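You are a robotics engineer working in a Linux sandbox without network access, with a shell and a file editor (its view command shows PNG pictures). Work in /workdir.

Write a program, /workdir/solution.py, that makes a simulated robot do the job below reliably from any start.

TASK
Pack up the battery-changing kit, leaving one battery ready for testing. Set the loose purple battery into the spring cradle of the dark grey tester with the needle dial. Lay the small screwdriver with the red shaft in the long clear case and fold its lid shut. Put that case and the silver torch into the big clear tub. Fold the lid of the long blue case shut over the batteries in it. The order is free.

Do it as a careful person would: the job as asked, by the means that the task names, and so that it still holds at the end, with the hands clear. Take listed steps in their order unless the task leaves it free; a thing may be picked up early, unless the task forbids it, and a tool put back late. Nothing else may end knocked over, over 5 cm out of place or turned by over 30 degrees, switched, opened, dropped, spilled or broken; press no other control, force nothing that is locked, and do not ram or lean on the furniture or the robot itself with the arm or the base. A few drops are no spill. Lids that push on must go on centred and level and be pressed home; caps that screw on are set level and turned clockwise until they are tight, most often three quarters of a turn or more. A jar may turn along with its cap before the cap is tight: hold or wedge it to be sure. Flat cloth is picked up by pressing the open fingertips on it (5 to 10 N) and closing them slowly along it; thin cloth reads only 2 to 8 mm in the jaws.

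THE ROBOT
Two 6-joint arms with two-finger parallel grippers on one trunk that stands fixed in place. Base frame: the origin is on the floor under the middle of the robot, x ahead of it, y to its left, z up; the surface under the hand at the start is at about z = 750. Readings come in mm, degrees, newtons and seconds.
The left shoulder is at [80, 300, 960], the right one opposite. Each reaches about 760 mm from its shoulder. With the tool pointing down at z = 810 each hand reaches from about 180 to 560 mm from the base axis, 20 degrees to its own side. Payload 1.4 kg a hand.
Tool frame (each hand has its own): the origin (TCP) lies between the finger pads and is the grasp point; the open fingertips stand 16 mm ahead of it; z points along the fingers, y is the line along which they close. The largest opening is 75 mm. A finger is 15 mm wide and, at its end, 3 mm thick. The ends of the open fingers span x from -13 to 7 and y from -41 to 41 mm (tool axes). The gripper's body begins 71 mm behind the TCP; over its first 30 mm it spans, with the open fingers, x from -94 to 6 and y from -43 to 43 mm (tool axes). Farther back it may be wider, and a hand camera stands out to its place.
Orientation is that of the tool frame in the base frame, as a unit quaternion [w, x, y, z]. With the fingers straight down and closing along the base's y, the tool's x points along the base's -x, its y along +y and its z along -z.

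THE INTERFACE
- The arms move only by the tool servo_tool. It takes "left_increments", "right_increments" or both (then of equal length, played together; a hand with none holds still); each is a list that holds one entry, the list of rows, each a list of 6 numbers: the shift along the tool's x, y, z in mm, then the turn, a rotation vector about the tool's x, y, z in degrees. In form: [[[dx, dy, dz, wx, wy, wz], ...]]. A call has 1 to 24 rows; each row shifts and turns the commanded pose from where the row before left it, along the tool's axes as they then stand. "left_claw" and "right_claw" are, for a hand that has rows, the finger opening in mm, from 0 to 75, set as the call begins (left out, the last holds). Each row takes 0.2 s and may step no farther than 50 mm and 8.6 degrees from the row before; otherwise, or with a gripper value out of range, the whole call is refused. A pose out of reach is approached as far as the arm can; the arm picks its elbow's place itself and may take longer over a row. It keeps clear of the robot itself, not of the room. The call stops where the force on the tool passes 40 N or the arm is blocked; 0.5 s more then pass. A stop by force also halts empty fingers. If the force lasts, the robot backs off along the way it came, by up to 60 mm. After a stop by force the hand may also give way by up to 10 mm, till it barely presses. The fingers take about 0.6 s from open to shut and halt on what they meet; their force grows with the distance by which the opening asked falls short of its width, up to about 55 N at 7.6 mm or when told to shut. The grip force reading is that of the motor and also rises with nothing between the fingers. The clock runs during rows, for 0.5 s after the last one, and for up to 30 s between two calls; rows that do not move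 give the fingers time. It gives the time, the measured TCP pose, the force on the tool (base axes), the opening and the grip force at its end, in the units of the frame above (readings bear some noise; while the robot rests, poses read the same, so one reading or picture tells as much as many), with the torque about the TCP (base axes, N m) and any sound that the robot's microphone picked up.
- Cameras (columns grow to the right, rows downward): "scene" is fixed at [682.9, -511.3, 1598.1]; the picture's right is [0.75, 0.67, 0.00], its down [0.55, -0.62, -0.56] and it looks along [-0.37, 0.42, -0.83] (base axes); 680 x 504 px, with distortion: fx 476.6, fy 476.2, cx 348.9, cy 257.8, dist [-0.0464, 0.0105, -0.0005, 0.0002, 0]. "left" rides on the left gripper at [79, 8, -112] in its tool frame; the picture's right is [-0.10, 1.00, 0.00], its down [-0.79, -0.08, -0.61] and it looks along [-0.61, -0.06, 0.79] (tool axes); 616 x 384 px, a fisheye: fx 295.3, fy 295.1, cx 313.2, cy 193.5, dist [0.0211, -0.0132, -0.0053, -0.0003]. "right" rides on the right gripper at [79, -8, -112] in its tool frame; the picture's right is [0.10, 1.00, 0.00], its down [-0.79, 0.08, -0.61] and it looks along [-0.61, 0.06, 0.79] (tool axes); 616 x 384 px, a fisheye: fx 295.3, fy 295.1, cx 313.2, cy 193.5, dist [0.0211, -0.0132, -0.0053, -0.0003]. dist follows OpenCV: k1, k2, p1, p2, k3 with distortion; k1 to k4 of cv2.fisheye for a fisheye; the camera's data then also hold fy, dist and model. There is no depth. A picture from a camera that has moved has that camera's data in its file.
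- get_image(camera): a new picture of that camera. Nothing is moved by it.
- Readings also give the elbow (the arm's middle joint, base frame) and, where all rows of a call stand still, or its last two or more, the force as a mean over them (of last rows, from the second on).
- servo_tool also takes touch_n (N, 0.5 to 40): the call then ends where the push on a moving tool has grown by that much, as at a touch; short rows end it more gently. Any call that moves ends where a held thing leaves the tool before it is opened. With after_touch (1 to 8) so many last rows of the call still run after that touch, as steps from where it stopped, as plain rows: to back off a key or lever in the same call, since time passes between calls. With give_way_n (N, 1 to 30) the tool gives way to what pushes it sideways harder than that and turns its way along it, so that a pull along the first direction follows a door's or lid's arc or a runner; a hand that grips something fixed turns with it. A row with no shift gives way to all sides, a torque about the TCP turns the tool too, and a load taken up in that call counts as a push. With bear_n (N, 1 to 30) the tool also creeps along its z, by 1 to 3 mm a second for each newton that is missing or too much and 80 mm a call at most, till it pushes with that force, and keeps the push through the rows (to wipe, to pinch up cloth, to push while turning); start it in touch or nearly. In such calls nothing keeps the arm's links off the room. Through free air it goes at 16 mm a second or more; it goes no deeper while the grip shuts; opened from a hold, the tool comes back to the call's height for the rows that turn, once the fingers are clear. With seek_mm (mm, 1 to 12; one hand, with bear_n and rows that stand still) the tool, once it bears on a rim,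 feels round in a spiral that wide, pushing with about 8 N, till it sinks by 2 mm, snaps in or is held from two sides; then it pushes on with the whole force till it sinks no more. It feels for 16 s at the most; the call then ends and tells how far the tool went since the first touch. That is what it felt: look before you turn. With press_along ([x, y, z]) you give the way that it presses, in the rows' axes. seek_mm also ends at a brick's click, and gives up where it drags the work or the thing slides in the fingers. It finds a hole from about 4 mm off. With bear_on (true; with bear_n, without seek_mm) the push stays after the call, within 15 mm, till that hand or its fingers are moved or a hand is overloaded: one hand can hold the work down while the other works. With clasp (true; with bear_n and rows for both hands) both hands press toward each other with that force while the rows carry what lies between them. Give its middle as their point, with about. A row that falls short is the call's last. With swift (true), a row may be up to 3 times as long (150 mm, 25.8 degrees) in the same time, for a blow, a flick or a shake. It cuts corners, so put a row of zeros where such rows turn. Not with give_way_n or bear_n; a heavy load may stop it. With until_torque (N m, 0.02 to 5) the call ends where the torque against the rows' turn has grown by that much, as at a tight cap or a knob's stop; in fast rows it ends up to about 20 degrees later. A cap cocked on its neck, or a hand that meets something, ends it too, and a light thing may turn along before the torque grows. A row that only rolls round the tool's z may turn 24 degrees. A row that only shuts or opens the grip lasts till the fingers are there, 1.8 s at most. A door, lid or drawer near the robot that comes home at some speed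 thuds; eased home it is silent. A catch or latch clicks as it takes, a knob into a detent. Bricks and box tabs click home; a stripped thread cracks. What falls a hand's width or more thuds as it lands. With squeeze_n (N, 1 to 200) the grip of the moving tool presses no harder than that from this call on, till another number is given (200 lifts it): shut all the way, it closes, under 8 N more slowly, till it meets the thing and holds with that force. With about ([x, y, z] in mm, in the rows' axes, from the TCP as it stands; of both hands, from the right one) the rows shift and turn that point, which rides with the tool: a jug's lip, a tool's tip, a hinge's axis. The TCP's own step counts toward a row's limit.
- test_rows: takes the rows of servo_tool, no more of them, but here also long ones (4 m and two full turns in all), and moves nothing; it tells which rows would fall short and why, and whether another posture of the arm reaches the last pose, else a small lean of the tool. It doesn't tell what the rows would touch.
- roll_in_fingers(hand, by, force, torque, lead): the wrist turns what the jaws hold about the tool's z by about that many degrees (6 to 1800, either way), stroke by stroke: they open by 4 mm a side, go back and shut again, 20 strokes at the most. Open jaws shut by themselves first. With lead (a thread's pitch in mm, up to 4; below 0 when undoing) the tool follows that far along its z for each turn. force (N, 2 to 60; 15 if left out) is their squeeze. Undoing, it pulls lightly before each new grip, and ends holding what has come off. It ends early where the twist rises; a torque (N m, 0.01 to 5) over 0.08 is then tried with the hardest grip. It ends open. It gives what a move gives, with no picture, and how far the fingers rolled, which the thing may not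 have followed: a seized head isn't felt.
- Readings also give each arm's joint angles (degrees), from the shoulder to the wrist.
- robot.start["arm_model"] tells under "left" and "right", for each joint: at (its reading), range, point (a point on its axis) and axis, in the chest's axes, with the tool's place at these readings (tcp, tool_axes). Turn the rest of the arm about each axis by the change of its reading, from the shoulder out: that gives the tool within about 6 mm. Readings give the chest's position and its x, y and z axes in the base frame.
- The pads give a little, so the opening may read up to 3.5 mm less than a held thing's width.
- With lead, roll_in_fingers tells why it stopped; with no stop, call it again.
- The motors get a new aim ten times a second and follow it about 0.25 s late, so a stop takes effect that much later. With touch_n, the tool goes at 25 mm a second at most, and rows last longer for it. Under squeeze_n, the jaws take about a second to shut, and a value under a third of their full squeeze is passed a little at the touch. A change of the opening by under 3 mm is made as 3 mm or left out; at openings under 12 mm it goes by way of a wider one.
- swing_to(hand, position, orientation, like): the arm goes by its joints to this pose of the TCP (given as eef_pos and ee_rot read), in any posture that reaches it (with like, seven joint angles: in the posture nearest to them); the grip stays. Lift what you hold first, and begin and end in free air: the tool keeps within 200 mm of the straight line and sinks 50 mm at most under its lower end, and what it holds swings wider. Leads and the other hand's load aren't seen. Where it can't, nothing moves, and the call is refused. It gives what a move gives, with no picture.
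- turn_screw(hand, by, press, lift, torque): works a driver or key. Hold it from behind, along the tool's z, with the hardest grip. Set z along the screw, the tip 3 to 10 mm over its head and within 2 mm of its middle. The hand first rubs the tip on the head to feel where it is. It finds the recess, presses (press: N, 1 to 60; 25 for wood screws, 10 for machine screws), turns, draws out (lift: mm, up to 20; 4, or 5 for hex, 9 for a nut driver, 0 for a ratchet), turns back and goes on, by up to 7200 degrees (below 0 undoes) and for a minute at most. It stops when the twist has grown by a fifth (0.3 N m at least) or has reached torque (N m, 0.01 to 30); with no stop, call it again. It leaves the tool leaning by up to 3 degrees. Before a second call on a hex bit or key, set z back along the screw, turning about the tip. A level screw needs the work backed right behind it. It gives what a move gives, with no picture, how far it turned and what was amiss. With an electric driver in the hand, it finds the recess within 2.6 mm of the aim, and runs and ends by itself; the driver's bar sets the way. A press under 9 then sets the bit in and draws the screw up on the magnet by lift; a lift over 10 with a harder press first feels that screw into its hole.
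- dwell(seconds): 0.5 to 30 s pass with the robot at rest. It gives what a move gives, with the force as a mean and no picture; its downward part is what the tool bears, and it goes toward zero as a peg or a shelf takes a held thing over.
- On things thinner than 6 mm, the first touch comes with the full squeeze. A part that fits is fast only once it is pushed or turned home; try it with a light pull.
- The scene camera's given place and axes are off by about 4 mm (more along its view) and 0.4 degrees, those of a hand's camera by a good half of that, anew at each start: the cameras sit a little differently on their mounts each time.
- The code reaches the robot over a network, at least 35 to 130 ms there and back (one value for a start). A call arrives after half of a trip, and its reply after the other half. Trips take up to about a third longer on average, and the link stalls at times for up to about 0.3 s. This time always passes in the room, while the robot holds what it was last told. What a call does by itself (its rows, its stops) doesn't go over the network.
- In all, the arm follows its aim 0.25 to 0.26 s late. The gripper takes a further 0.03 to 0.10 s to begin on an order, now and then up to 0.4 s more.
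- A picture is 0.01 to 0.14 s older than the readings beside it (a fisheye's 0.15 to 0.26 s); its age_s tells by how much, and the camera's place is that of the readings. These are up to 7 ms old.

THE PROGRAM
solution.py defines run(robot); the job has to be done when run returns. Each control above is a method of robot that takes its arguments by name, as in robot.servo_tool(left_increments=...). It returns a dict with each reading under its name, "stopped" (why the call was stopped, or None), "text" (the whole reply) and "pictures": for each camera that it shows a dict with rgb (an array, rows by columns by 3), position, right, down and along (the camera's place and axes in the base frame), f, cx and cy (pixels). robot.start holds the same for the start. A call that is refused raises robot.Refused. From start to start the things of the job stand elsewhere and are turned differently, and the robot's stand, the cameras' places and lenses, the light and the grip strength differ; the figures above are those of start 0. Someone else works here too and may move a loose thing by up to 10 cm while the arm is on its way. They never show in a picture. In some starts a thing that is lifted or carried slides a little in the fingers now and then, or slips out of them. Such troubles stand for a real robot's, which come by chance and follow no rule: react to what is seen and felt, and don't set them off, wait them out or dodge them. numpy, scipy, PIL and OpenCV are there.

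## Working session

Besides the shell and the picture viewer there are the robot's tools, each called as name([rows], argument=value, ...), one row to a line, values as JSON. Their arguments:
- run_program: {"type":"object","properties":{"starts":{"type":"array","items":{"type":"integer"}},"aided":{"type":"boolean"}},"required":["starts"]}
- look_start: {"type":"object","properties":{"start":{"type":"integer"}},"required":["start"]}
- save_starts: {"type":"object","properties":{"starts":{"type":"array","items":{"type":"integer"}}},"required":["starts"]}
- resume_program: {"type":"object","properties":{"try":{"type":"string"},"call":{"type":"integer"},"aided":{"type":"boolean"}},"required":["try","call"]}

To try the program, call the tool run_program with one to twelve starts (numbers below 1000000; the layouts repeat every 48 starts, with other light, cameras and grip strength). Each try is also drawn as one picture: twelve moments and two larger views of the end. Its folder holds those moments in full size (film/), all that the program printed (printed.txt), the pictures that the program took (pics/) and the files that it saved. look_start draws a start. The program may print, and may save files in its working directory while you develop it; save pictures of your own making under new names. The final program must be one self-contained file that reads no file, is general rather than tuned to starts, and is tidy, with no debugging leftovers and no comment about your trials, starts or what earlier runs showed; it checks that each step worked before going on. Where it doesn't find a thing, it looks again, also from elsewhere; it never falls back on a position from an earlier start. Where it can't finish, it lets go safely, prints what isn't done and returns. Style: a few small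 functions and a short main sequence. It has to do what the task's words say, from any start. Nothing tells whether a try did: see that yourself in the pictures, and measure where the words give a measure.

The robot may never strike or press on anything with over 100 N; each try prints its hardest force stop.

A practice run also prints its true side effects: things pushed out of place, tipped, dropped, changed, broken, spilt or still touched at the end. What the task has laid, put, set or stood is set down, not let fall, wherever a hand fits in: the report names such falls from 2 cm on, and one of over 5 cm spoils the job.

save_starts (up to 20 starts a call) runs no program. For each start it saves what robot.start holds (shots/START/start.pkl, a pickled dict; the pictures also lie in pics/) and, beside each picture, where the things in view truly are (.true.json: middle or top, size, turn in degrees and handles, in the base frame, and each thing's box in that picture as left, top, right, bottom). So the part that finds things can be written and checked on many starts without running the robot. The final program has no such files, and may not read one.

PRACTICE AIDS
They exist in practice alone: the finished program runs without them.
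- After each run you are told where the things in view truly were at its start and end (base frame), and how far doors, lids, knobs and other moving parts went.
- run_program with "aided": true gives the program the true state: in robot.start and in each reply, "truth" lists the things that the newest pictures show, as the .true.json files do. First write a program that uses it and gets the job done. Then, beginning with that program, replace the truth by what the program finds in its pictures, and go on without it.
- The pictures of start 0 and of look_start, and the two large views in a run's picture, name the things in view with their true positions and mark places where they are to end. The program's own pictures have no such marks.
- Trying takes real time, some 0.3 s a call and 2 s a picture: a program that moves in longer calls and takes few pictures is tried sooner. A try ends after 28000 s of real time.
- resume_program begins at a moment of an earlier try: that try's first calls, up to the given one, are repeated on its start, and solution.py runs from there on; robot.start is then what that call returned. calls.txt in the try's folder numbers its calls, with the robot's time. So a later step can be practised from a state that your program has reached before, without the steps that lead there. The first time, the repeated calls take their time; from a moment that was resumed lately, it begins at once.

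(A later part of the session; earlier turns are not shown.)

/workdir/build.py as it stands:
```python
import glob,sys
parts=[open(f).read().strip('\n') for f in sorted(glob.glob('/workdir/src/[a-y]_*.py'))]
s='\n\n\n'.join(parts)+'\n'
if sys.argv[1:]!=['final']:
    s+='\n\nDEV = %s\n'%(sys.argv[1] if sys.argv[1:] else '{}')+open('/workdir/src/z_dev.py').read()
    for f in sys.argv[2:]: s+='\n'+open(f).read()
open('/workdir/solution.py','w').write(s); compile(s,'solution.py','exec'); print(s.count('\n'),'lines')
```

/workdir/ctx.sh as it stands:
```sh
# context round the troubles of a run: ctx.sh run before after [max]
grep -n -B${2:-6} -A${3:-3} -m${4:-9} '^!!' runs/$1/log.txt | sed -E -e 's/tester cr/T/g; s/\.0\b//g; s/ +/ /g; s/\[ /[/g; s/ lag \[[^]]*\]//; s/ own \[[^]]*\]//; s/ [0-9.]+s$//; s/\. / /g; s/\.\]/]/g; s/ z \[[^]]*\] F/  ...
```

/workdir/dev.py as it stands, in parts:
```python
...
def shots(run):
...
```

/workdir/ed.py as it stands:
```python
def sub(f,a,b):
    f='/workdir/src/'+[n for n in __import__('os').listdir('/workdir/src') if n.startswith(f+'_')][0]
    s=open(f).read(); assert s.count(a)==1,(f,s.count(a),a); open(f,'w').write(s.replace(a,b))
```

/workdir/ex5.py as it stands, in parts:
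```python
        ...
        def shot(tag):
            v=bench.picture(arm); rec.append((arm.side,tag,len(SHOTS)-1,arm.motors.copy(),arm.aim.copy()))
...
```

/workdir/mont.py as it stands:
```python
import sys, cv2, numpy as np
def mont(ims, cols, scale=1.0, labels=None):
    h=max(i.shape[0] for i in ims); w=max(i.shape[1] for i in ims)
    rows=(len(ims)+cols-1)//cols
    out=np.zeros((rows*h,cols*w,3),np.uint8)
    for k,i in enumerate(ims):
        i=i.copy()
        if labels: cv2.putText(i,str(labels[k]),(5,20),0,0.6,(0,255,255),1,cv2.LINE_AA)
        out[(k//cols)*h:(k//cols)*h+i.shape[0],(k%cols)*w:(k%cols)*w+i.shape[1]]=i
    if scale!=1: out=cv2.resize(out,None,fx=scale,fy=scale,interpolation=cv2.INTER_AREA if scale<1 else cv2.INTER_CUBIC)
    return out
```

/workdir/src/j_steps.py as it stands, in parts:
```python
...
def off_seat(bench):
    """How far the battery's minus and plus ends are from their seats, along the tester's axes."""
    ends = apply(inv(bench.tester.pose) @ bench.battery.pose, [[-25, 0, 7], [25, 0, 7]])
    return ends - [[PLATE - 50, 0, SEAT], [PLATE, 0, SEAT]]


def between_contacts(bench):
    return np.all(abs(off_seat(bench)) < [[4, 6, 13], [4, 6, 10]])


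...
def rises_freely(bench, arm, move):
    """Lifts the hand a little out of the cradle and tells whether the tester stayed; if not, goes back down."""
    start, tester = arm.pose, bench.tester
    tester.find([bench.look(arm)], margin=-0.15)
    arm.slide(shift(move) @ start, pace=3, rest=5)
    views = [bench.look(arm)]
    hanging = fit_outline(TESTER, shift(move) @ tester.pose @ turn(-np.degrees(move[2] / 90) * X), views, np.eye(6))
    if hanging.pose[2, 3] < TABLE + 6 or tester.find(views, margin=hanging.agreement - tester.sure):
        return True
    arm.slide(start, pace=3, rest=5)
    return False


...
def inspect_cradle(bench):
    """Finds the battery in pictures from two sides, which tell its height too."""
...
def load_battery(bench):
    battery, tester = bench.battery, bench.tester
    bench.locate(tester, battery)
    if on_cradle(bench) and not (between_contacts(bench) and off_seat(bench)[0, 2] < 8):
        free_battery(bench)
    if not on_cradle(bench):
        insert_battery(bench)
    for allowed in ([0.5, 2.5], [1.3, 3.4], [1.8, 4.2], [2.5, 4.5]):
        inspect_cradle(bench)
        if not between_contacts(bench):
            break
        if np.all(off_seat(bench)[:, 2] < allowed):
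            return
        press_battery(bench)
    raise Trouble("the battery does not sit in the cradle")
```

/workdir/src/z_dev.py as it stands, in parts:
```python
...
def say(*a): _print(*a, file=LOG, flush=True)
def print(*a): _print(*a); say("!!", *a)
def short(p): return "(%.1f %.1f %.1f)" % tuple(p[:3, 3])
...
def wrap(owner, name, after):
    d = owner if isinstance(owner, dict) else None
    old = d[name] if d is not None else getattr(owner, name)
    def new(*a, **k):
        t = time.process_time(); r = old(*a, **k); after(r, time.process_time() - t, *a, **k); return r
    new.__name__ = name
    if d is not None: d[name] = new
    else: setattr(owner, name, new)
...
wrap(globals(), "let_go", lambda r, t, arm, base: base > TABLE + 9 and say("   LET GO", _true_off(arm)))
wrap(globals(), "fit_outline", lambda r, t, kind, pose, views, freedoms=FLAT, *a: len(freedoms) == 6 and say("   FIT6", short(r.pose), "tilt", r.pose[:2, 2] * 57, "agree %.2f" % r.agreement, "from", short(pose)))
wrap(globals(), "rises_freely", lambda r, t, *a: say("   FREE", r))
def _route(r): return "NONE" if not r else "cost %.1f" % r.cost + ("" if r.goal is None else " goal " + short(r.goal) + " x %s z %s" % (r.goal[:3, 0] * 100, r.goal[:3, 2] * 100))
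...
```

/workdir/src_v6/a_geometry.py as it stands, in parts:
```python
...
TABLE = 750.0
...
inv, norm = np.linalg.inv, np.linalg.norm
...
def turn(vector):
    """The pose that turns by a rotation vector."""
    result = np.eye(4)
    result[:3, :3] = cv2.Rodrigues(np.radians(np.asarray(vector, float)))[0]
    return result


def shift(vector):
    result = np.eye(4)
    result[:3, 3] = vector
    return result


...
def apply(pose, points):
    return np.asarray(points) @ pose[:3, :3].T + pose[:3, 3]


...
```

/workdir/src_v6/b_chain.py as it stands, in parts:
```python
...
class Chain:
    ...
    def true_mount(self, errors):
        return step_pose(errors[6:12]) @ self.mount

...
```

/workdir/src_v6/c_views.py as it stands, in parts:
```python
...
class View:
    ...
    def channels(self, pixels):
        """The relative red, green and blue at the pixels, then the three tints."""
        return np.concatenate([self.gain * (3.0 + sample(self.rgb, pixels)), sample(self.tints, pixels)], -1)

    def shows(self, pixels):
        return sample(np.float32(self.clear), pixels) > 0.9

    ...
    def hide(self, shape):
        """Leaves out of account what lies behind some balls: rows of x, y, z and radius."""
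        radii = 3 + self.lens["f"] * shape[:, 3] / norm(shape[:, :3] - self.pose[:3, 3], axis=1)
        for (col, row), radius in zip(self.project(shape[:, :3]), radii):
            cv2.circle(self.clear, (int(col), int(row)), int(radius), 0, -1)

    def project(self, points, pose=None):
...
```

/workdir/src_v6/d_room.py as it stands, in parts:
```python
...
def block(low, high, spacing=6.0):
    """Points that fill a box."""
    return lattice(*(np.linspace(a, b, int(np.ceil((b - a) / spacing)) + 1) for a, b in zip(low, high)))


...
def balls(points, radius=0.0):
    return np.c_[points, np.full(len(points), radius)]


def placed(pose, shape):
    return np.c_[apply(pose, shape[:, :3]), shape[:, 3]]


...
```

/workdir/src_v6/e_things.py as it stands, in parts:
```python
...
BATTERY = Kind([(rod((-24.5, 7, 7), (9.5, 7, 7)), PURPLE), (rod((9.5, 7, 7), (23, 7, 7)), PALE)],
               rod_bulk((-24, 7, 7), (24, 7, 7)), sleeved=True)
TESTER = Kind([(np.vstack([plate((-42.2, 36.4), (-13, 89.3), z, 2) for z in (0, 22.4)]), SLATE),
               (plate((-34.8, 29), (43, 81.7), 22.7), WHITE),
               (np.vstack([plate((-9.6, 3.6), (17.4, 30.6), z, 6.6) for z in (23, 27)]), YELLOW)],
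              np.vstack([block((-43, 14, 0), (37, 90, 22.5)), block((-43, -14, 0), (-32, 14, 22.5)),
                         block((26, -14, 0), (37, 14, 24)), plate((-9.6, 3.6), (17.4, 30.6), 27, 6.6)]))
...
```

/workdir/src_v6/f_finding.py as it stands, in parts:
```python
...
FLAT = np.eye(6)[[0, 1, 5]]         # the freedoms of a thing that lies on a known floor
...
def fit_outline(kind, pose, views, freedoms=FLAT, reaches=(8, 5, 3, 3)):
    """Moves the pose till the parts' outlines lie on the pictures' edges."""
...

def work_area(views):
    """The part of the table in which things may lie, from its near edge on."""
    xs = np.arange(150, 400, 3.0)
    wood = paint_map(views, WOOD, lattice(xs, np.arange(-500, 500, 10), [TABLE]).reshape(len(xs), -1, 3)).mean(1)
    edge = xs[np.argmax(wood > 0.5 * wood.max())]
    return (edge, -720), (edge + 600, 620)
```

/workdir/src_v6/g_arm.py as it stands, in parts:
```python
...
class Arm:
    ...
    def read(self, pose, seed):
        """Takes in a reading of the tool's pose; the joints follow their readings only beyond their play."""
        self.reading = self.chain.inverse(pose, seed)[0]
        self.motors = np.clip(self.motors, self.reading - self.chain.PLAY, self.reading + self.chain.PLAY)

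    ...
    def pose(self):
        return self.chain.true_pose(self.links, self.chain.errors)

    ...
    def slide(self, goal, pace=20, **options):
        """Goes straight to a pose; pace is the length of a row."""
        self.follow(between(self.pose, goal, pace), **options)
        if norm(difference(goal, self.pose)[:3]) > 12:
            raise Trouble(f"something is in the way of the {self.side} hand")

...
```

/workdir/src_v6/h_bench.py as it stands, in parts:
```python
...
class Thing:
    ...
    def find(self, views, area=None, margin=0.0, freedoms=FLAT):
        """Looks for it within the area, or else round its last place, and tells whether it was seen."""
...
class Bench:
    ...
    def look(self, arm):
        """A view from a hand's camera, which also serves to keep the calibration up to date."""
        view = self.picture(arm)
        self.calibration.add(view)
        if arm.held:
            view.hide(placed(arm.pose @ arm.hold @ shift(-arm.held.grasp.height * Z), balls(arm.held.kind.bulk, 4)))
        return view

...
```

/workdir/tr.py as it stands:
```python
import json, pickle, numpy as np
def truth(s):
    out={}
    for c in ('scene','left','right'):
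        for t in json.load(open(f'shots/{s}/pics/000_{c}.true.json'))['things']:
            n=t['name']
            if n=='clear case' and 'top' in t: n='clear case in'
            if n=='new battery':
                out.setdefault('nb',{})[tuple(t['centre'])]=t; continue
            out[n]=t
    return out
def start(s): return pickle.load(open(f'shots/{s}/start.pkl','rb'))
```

```bash
cd /workdir && cat dev.py t69.py && sed -n 1,75p src/c_views.py && grep -n -E "look [0-9]+|FREE|FIT6" runs/032_start27/log.txt | sed -n 5,22p | cut -c1-60;  grep -n -E "look [0-9]+|FREE" runs/031_start27/log.txt | sed -n 5,12p | cut -c1-60
```

```text
import glob,pickle,time,sys,json
for f in sorted(glob.glob('/workdir/src/[a-y]_*.py')): exec(compile(open(f).read(),f,'exec'))
from mont import mont
np.set_printoptions(precision=2,suppress=True,linewidth=200)
def bright(i,g=0.7): return np.clip(255*(i/255.)**g,0,255).astype(np.uint8)[...,::-1].copy()
def old_views(run):
    st,sc,log=pickle.load(open(run+'/log.pkl','rb'))
    ch={h:Chain(st,h) for h in ('left','right')}; V=[View(sc['pictures']['scene'])]
    for h,r,p,c in log:
        k=ch[h]; q,_=k.inverse(camera_pose(p)@inv(k.mount),np.array(r[h+'_joint angles'])[k.used]); qc,_=k.inverse(c,q)
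        V.append(View(p,k,q+k.sag(q)-k.PLAY*np.tanh((qc-q)/0.1))); V[-1].q=q; V[-1].lag=qc-q
    return st,list(ch.values()),V
import geo
from tr import truth,start
def onplane(v,uv,z): return geo.onplane(v.lens,v.pose,uv,z)
def button(v,c):
    uv=v.project(np.array(c,float)); H,W=v.red.shape
    if not(10<uv[0]<W-10 and 10<uv[1]<H-10): return None
    m=((v.blue<-0.45)&(v.light>-0.5)).astype(np.uint8); n,l,s,ce=cv2.connectedComponentsWithStats(m)
    ok=[i for i in range(1,n) if s[i,4]>6 and norm(onplane(v,ce[i],c[2])-c)<40]
    if not ok: return None
    i=max(ok,key=lambda i:-v.blue[l==i].min())
    return (onplane(v,ce[i],c[2]-1)-c)[:2]
def calibrated(run):
    st,ch,V=old_views(run); [find_fingertips(k,[v for v in V if v.chain is k][:6]) for k in ch]; C=Calibration(ch,V); return st,ch,V,C
def plane(v,F,xs,ys,z,img=None):
    P=apply(F,lattice(xs,ys,[z])).reshape(len(xs),len(ys),3)
    return sample(v.rgb if img is None else img,v.project(P))
def loadposes(f):
    V=[]
    for l,p in pickle.load(open(f,'rb')): V.append(View(l)); V[-1].pose=p
    return V
def gridded(img,xs,ys,every=5,k=1,lab=10):
    img=np.ascontiguousarray(img); o=img.copy()
    for i,x in enumerate(xs):
        if abs(x/every-round(x/every))<1e-4:
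            cv2.line(o,(0,i*k),(o.shape[1],i*k),(0,255,0),1)
            if round(x)%lab==0: cv2.putText(img,'%d'%round(x),(0,i*k+4),0,0.4,(0,255,255),1); cv2.putText(o,'%d'%round(x),(0,i*k+4),0,0.4,(0,255,255),1)
    for j,y in enumerate(ys):
        if abs(y/every-round(y/every))<1e-4:
            cv2.line(o,(j*k,0),(j*k,o.shape[0]),(0,255,0),1)
            if round(y)%lab==0: cv2.putText(img,'%d'%round(y),(j*k-8,10),0,0.4,(0,255,255),1); cv2.putText(o,'%d'%round(y),(j*k-8,10),0,0.4,(0,255,255),1)
    return cv2.addWeighted(img,0.85,o,0.15,0)
def tomo(V,F,axis,along,us,zs,ch=lambda v:np.log(v.rgb.mean(2)+5)):
    acc=0;cnt=0
    for v in V:
        P=lattice(us,along,zs).reshape(len(us),len(along),len(zs),3) if axis=='y' else lattice(along,us,zs).reshape(len(along),len(us),len(zs),3).transpose(1,0,2,3)
        g=sample(ch(v),v.project(apply(F,P)),np.nan); g=np.nanmedian(g,1).astype(np.float32)
        gz,gu=np.gradient(g.T); e=np.hypot(gu,gz)/abs(us[1]-us[0]); ok=np.isfinite(e); acc=acc+np.sqrt(np.nan_to_num(e)); cnt=cnt+ok
    a=acc/np.maximum(cnt,1); return cv2.cvtColor(np.clip((a-np.percentile(a,5))/(a.max()-np.percentile(a,5))*255,0,255).astype(np.uint8),cv2.COLOR_GRAY2BGR)
def loadviews(run,f):
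    st=pickle.load(open(run+'/log.pkl','rb')); ch={h:Chain(st[0],h) for h in ('left','right')}; L=pickle.load(open(f,'rb')); V=[]
    for (l,p),h in zip(L,[None]+[e[0] for e in st[2]]): V.append(View(l,ch.get(h))); V[-1].pose=p
    return V
KINDS={'doubtful battery':BATTERY,'tester cradle':TESTER,'small screwdriver':SCREWDRIVER,'torch':TORCH,'clear plastic tub':TUB,'clear case':CLEAR_OPEN,'blue case':BLUE_OPEN}
def truepose(t): return flat_pose(*t.get('centre',t.get('top'))[:2],t['yaw'])
def drawn(v,kind,pose,size=200,k=3,im=None):
    c=v.project(apply(pose,kind.bulk.mean(0))); P=np.vstack([v.project(apply(pose,outline(v,pose,p[0],kind.sleeved,96))) for p in kind.parts])
    lo,hi=P.min(0),P.max(0); c=(lo+hi)/2; k=size/(max(hi-lo)+16)
    M=np.array([[k,0,size/2-k*c[0]],[0,k,size/2-k*c[1]]]); im=cv2.warpAffine(bright(np.float32(v.rgb)*(0.6+0.4*v.clear[...,None])),M,(size,size),flags=cv2.INTER_CUBIC)
    for p in P@M[:,:2].T+M[:,2]: cv2.circle(im,tuple(np.int32(p*16)),12,(0,255,0),-1,cv2.LINE_AA,4)
    return im
def shots(run):
    st,S=pickle.load(open(run+'/shots.pkl','rb'))
    try: ch={h:Chain(st,h) for h in ('left','right')}
    except Exception: s0=start(int(run.split('start')[1])); ch={h:Chain(s0,h) for h in ('left','right')}
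    def get(i):
        s=S[i]; k=ch.get(s['side'])
        if k: k.errors=s['errors']
        v=View(s['lens'],k,s['links'],s['gap'] or 0); v.pose=s['pose']; v.shot=s; return v
    return get,S
def tile(ims,n,f='v/a.png'):
    h,w=max(i.shape[0] for i in ims),max(i.shape[1] for i in ims)
    ims=[np.pad(i,((0,h-i.shape[0]),(0,w-i.shape[1]),(0,0))) for i in ims]
    while len(ims)%n: ims.append(ims[0]*0)
    cv2.imwrite(f,np.vstack([np.hstack(ims[i:i+n]) for i in range(0,len(ims),n)]))
# full views with outline points coloured by agreement: t69.py run:look:thing:KIND ...
exec(open("dev.py").read())
def marked(v,kind,pose):
    im=bright(np.float32(v.rgb)*(0.6+0.4*v.clear[...,None])); n=g=0
    for corners,paint in kind.parts:
        P=outline(v,pose,corners,kind.sleeved); px=v.project(apply(pose,P))
        shows=v.shows
        off,_=edge_offsets(v,pose,P,paint,FLAT,3)
        normals=(np.roll(px,1,0)-np.roll(px,-1,0))[:,::-1]*[1,-1]; normals/=norm(normals,axis=1,keepdims=True)+1e-9
        steps=np.arange(-4.5,4.6,0.5); seen=v.shows(px[:,None]+steps[:,None]*normals[:,None])[:,abs(steps)<2.6].all(1)
        for p,o in zip(px[seen],off):
            n+=1; g+=abs(o)<1.5
            cv2.circle(im,tuple(np.int32(p*16)),24,(0,255,0) if abs(o)<1.5 else (0,0,255) if np.isnan(o) else (0,200,255),-1,cv2.LINE_AA,4)
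    cv2.putText(im,'%d/%d'%(g,n),(4,16),0,0.5,(0,255,255),1); return im
if __name__=='__main__':
  ims=[]
  for a in sys.argv[1:]:
    run,i,name,kind=a.split(':'); get,S=shots('runs/'+run); v=get(int(i)); pose=v.shot['things'][name]
    if v.shot['held']:
        k={'screwdriver':(SCREWDRIVER,6.5),'battery':(BATTERY,7),'torch':(TORCH,17),'clear case':(CLEAR_SHUT,14)}[v.shot['held']]
        v.hide(placed(v.pose@inv(v.chain.true_mount(v.chain.errors))@v.shot['hold']@shift(-k[1]*Z),balls(k[0].bulk,4)))
    ims.append(marked(v,globals()[kind],pose))
  tile(ims,2)
# ---------------------------------------------------------------- pictures

def camera_pose(picture):
    return frame([picture["right"], picture["down"], picture["along"]], picture["position"])


def sample(image, pixels, border=0):
    """The image's values at an array of pixels of any shape."""
    flat = pixels.reshape(-1, 2).astype(np.float32)
    padded = np.pad(flat, ((0, -len(flat) % 1024), (0, 0))).reshape(-1, 1024, 2)
    values = cv2.remap(image, padded, None, cv2.INTER_LINEAR, borderValue=(border,) * 4)
    return values.reshape(-1, *image.shape[2:])[:len(flat)].reshape(pixels.shape[:-1] + image.shape[2:])


def blur(image, sigma):
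    return cv2.GaussianBlur(image, (0, 0), sigma)


class View:
    """A picture with the best estimate of where it was taken from."""

    def __init__(self, picture, chain=None, links=None, gap=75):
        self.lens, self.rgb, self.chain, self.links = picture, np.asarray(picture["rgb"], np.uint8), chain, links
        self.pose = self.given = camera_pose(picture)
        self.own_error = np.zeros(6)
        self.grain = None
        self.measure_colours()
        self.clear = self.past_hand(gap) if chain else np.ones(self.red.shape, np.uint8)

    def measure_colours(self):
        """Takes colours relative to the table's wood, which cancels the colour cast.

        The tints red, blue and light are log ratios; shadows do not show in the first two.
        """
        logs = np.log(blur(np.float32(self.rgb), 1.0) + 3)
        tints = np.dstack([logs[..., 0] - logs[..., 1], logs[..., 2] - logs[..., 1], logs[..., 1]])
        wood = np.median(tints[cv2.inRange(tints, (-0.1, -1, 3), (0.4, -0.22, 6)) > 0], 0)
        self.tints = tints - wood
        self.red, self.blue, self.light = np.moveaxis(self.tints, 2, 0)
        self.gain = np.exp(-wood[2] - np.array([wood[0], 0, wood[1]]))

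    def channels(self, pixels):
        """The relative red, green and blue at the pixels, then the three tints."""
        return np.concatenate([self.gain * (3.0 + sample(self.rgb, pixels)), sample(self.tints, pixels)], -1)

    def shows(self, pixels):
        return sample(np.float32(self.clear), pixels) > 0.9

    def past_hand(self, gap):
        """Marks the pixels that are hidden neither by the hand nor by the lens's rim."""
        rows, cols = np.indices(self.red.shape)
        clear = (np.hypot(cols - self.lens["cx"], rows - self.lens["cy"]) < 300).astype(np.uint8)
        sections = [lattice([back, front], [gap / 2, gap / 2 + thick], [z]) for z, back, front, thick in FINGER]
        pieces = [np.vstack(pair) * [1, side, 1] for pair in zip(sections, sections[1:]) for side in (-1, 1)]
        for piece in pieces + [lattice([-92, 8], np.linspace(-55, 55, 9), [-58, -85])]:
            pixels = self.project(piece, self.chain.true_mount(self.chain.errors))
            cv2.fillConvexPoly(clear, cv2.convexHull(np.int32(pixels + 0.5)), 0)
        return cv2.erode(clear, np.ones((5, 5)))

    def hide(self, shape):
        """Leaves out of account what lies behind some balls: rows of x, y, z and radius."""
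        radii = 3 + self.lens["f"] * shape[:, 3] / norm(shape[:, :3] - self.pose[:3, 3], axis=1)
        for (col, row), radius in zip(self.project(shape[:, :3]), radii):
            cv2.circle(self.clear, (int(col), int(row)), int(radius), 0, -1)

    def project(self, points, pose=None):
        x, y, z = np.moveaxis(apply(inv(self.pose if pose is None else pose), points), -1, 0)
        k, radius = self.lens["dist"], np.hypot(x, y) + 1e-9
        if self.lens.get("model") == "fisheye":
            angle = np.arctan2(radius, z).clip(0, 1.5)
            scale = angle * np.polyval([k[3], k[2], k[1], k[0], 1], angle ** 2) / radius
            u, v = x * scale, y * scale
        else:
            x, y = x / np.maximum(z, radius / 2), y / np.maximum(z, radius / 2)
            square = x * x + y * y
44:   look 8 (#122) own [0.28, 0.23, -0.13, 0.03, -0.02, 0.0
49:   look 9 (#125) own [0.32, 0.45, -0.69, 0.1, -0.06, 0.01
52:   look 10 (#127) own [0.19, 0.61, -0.79, 0.12, -0.05, 0.
53:   FIT6 (543.0 27.4 764.1) tilt [ 8.6 -0.4] agree 0.54 fr
55:   FREE True
56:   look 11 (#128) own [0.18, 0.46, -0.58, 0.08, -0.03, 0.
59:   look 12 (#130) own [-0.38, -0.12, -0.34, 0.02, 0.07, 0
60:   FIT6 (533.5 28.3 768.9) tilt [11.5 -4.5] agree 0.65 fr
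63:   FREE False
68:   look 13 (#135) own [-0.23, -0.34, 0.05, -0.03, 0.02, -
71:   look 14 (#137) own [-0.18, -0.43, -0.22, -0.01, 0.03, 
72:   FIT6 (550.0 26.2 749.3) tilt [-0.5 -0.2] agree 0.83 fr
73:   FREE True
79:   look 15 (#143) own [0.1, 0.17, -0.35, -0.0, 0.03, 0.0]
81:   look 16 (#145) own [0.05, -0.02, 0.4, -0.01, -0.02, 0.
88:   look 17 (#148) own [0.03, -0.09, -0.08, -0.03, 0.0, 0.
93:   look 19 (#152) own [-0.12, 0.09, 0.16, 0.0, -0.03, 0.0
109:   look 21 (#164) own [0.14, 0.18, -0.33, -0.03, 0.02, -
38:   look 8 (#116) own [0.29, 0.35, -0.19, 0.04, -0.03, 0.0
47:   look 9 (#122) own [0.08, 0.27, -0.4, 0.06, -0.02, -0.0
51:   FREE False
53:   look 10 (#125) own [0.02, 0.29, -0.33, 0.04, 0.01, 0.0
56:   FREE True
62:   look 11 (#131) own [0.05, 0.19, -0.54, -0.02, 0.02, 0.
64:   look 12 (#133) own [0.1, 0.21, 0.18, 0.0, -0.07, 0.05]
74:   look 13 (#139) own [-0.35, -0.63, -0.06, -0.02, -0.01,
```

```bash
cd /workdir && python3 t69.py 032_start27:9:tester:TESTER 032_start27:10:tester:TESTER 032_start27:13:tester:TESTER 032_start27:14:tester:TESTER
```

```text
(no output)
```

View /workdir/v/a.png

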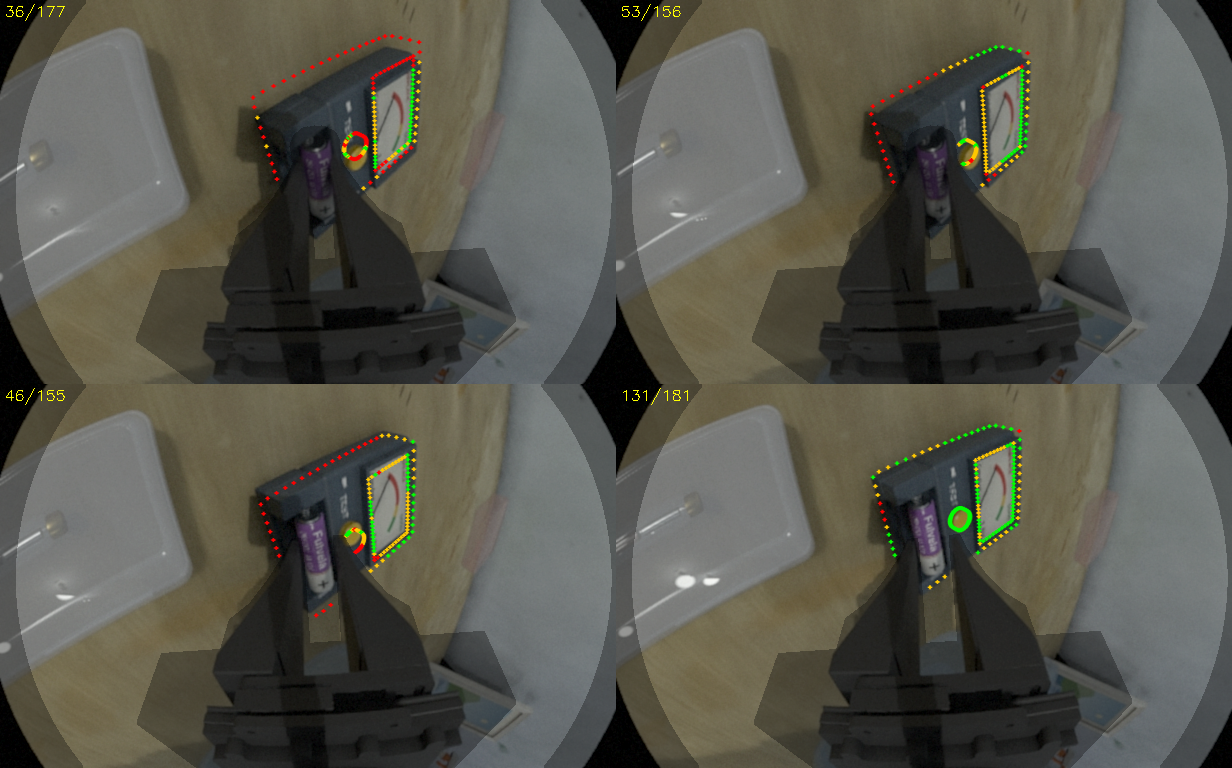

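```bash
cd /workdir && cat > t72.py <<'EOF'
exec(open("dev.py").read())
for run,pairs in (('032_start27',[(9,10),(11,12),(13,14)]),('031_start27',[(9,10)])):
    get,S=shots('runs/'+run)
    for a,b in pairs:
        A,B=get(a),get(b)
        for v in (A,B):
            if v.shot['held']: v.hide(placed(v.pose@inv(v.chain.true_mount(v.chain.errors))@v.shot['hold']@shift(-7*Z),balls(BATTERY.bulk,4)))
        for dx in (0,10):
            P=apply(A.shot['things']['tester']@shift(dx*X),block((-52,-22,20),(46,32,20),1))
            px,st=A.project(P),B.project(P); seen=A.shows(px)&B.shows(px)&B.shows(st)
            print(run,a,b,seen.sum(),[abs(A.channels(px)-B.channels(p))[seen].mean().round(3) for p in (px,st)],norm(px-st,axis=1).mean().round(1))
EOF
python3 t72.py
```

```text
032_start27 9 10 2333 [np.float64(0.07), np.float64(0.124)] 8.0
032_start27 9 10 1842 [np.float64(0.068), np.float64(0.145)] 8.2
032_start27 11 12 1872 [np.float64(0.129), np.float64(0.162)] 15.8
032_start27 11 12 1342 [np.float64(0.165), np.float64(0.201)] 16.2
032_start27 13 14 3527 [np.float64(0.271), np.float64(0.081)] 16.4
032_start27 13 14 3230 [np.float64(0.276), np.float64(0.076)] 16.7
031_start27 9 10 3894 [np.float64(0.272), np.float64(0.166)] 11.5
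031_start27 9 10 3539 [np.float64(0.303), np.float64(0.183)] 11.0
```

```bash
cd /workdir && sed -i 's/(46,32,20)/(46,18,20)/' t72.py && python3 t72.py && python3 - <<'EOF'
from ed import sub
sub('j','''    start, tester = arm.pose, bench.tester
    tester.find([bench.look(arm)], margin=-0.15)
    arm.slide(shift(move) @ start, pace=3, rest=5)
    views = [bench.look(arm)]
    hanging = fit_outline(TESTER, shift(move) @ tester.pose @ turn(-np.degrees(move[2] / 90) * X), views, np.eye(6))
    if hanging.pose[2, 3] < TABLE + 6 or tester.find(views, margin=hanging.agreement - tester.sure):
        return True
''','''    start, before = arm.pose, bench.look(arm)
    arm.slide(shift(move) @ start, pace=3, rest=5)
    if not came_along(apply(bench.tester.pose, block((-50, -22, 20), (50, 18, 20), 1)), before, bench.look(arm)):
        return True
''')
sub('f','''def work_area(views):''','''def came_along(points, before, after):
    """Whether what shows at the points has moved with the camera from one view to the next, rather than stayed."""
    carried, stayed = before.project(points), after.project(points)
    seen = before.shows(carried) & after.shows(carried) & after.shows(stayed)
    misfits = [abs(before.channels(carried) - after.channels(pixels))[seen].sum() for pixels in (carried, stayed)]
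    return misfits[0] < misfits[1]


def work_area(views):''')
sub('j','''    for allowed in ([0.5, 2.5], [1.3, 3.4], [1.8, 4.2], [2.5, 4.5]):
        inspect_cradle(bench)
        if not between_contacts(bench):
            break
        if np.all(off_seat(bench)[:, 2] < allowed):
            return
''','''    for allowed in (1.4, 1.9, 2.3, 2.8):
        inspect_cradle(bench)
        heights = off_seat(bench)[:, 2]
        if not between_contacts(bench):
            break
        if heights.mean() < allowed and heights.max() < allowed + 1.6:
            return
''')
sub('z','''wrap(globals(), "fit_outline", lambda r, t, kind, pose, views, freedoms=FLAT, *a: len(freedoms) == 6 and say("   FIT6", short(r.pose), "tilt", r.pose[:2, 2] * 57, "agree %.2f" % r.agreement, "from", short(pose)))
''','')
EOF
grep -n "drift\|tub>" runs/022_start33/log.txt | cut -c1-200 | head; bash ctx.sh 022_start33 4 2 3
```

```text
032_start27 9 10 1340 [np.float64(0.059), np.float64(0.084)] 8.2
032_start27 9 10 989 [np.float64(0.052), np.float64(0.099)] 8.4
032_start27 11 12 918 [np.float64(0.049), np.float64(0.097)] 16.6
032_start27 11 12 528 [np.float64(0.057), np.float64(0.114)] 17.0
032_start27 13 14 2726 [np.float64(0.241), np.float64(0.091)] 16.9
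032_start27 13 14 2569 [np.float64(0.239), np.float64(0.082)] 17.2
031_start27 9 10 2875 [np.float64(0.28), np.float64(0.171)] 11.8
031_start27 9 10 2660 [np.float64(0.312), np.float64(0.186)] 11.2
200:   OFF [-0.4  1.7 12.2] [-1.6 -0.3  1.6] TRUE [0.1 1.  6. ] yaw -1 span 30 drift [  3.4 -12.9   0. ]
224:  #165 t232.6 l (638.2 85.9 791.2) z [ 40.2  -9.  -91.1] F [-3.8  2.2  1.4] gap 13.1 31.7 battery>639,70,775,-95/34 | tester>640,71,760,-95 | tub>530,-135,808,178/116 | battery test>676,70,764,-95
306:   OFF [0.1 1.1 5.5] [-0.1 -0.9  2.1] TRUE [-0.  0.  3.] yaw -1 span 26 drift [-16.3 -17.5   0. ]
333:   OFF [-0.   1.1  1.7] [-0.   0.7  1.3] TRUE [-0.1  1.   0. ] yaw 0 span 19 drift [-15.4 -17.5   0. ]
365:   OFF [-0.1  1.8  0.4] [-0.2  0.7  3.1] TRUE [-0.1  1.   0. ] yaw -1 span 18 drift [ -9.7 -17.7   0. ]
 look 46 (#147) matches 274
 search ['TESTER'] (661.1 71.6 750) yaw -86.7 agree 0.98 moved [4.3 -9.5 2.5]
 search ['BATTERY'] (661.8 74.1 767.1) yaw -89 agree 0.86 moved [4.7 2 0.4]
 OFF [-0.4 1.7 12.2] [-1.6 -0.3 1.6] TRUE [0.1 1 6 ] yaw -1 span 30 drift [3.4 -12.9 0 ]
!! load_battery: the battery does not sit in the cradle
 approach left battery holding None cost 9.2 goal (656.1 91.7 787.5) x [25.1 93 -26.7] z [43.3 -35.4 -82.9]
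 #148 t214.5 l (609.1 115.6 912.8) F [6.5 -1.6 1.6] gap 75 0 
--
 #192 t268.3 l (634.9 105 916.5) F [6.3 -2.6 0.8] gap 13.1 25.9 inhand [2.3 -0.4 1.5] yaw -0 span 35/28
 look 58 (#193) matches 165
 search ['TESTER'] (640.6 73.3 750) yaw -97 agree 0.95 moved [-20.5 1.8 -10.3]
!! load_battery: the tester is not where it was
 #195 t272.3 l (458.4 156.8 946.6) F [1.4 1.1 -1.7] gap 13.1 25.8 battery>464,153,926,-35/43 | inhand [-1.2 -2.9 -1.7] yaw 0 span 43/38
 look 60 (#196) matches 469
--
 look 94 (#305) matches 45
 search ['TORCH'] (333.7 -264 750) yaw -76.9 agree 0.44 moved [-0.4 -1.7 -0.9]
 search ['TUB'] (533.5 -134.4 750) yaw 177.6 agree 0.97 moved [-6.9 -14.2 0.8]
!! stow_case: the tub is not where it was
 #307 t415.7 r (459.4 -153.9 948.2) F [2.9 0.2 -1.2] gap 67.6 26.8 screwdriver>444,-177,941,40/27 | case>438,-174,938,40/51 | inhand [-3.3 1.3 -1 ] yaw 0 span 51/59
 look 96 (#308) matches 285
```

```bash
cd /workdir && python3 build.py "dict(states=1)"
```

```text
1900 lines
```

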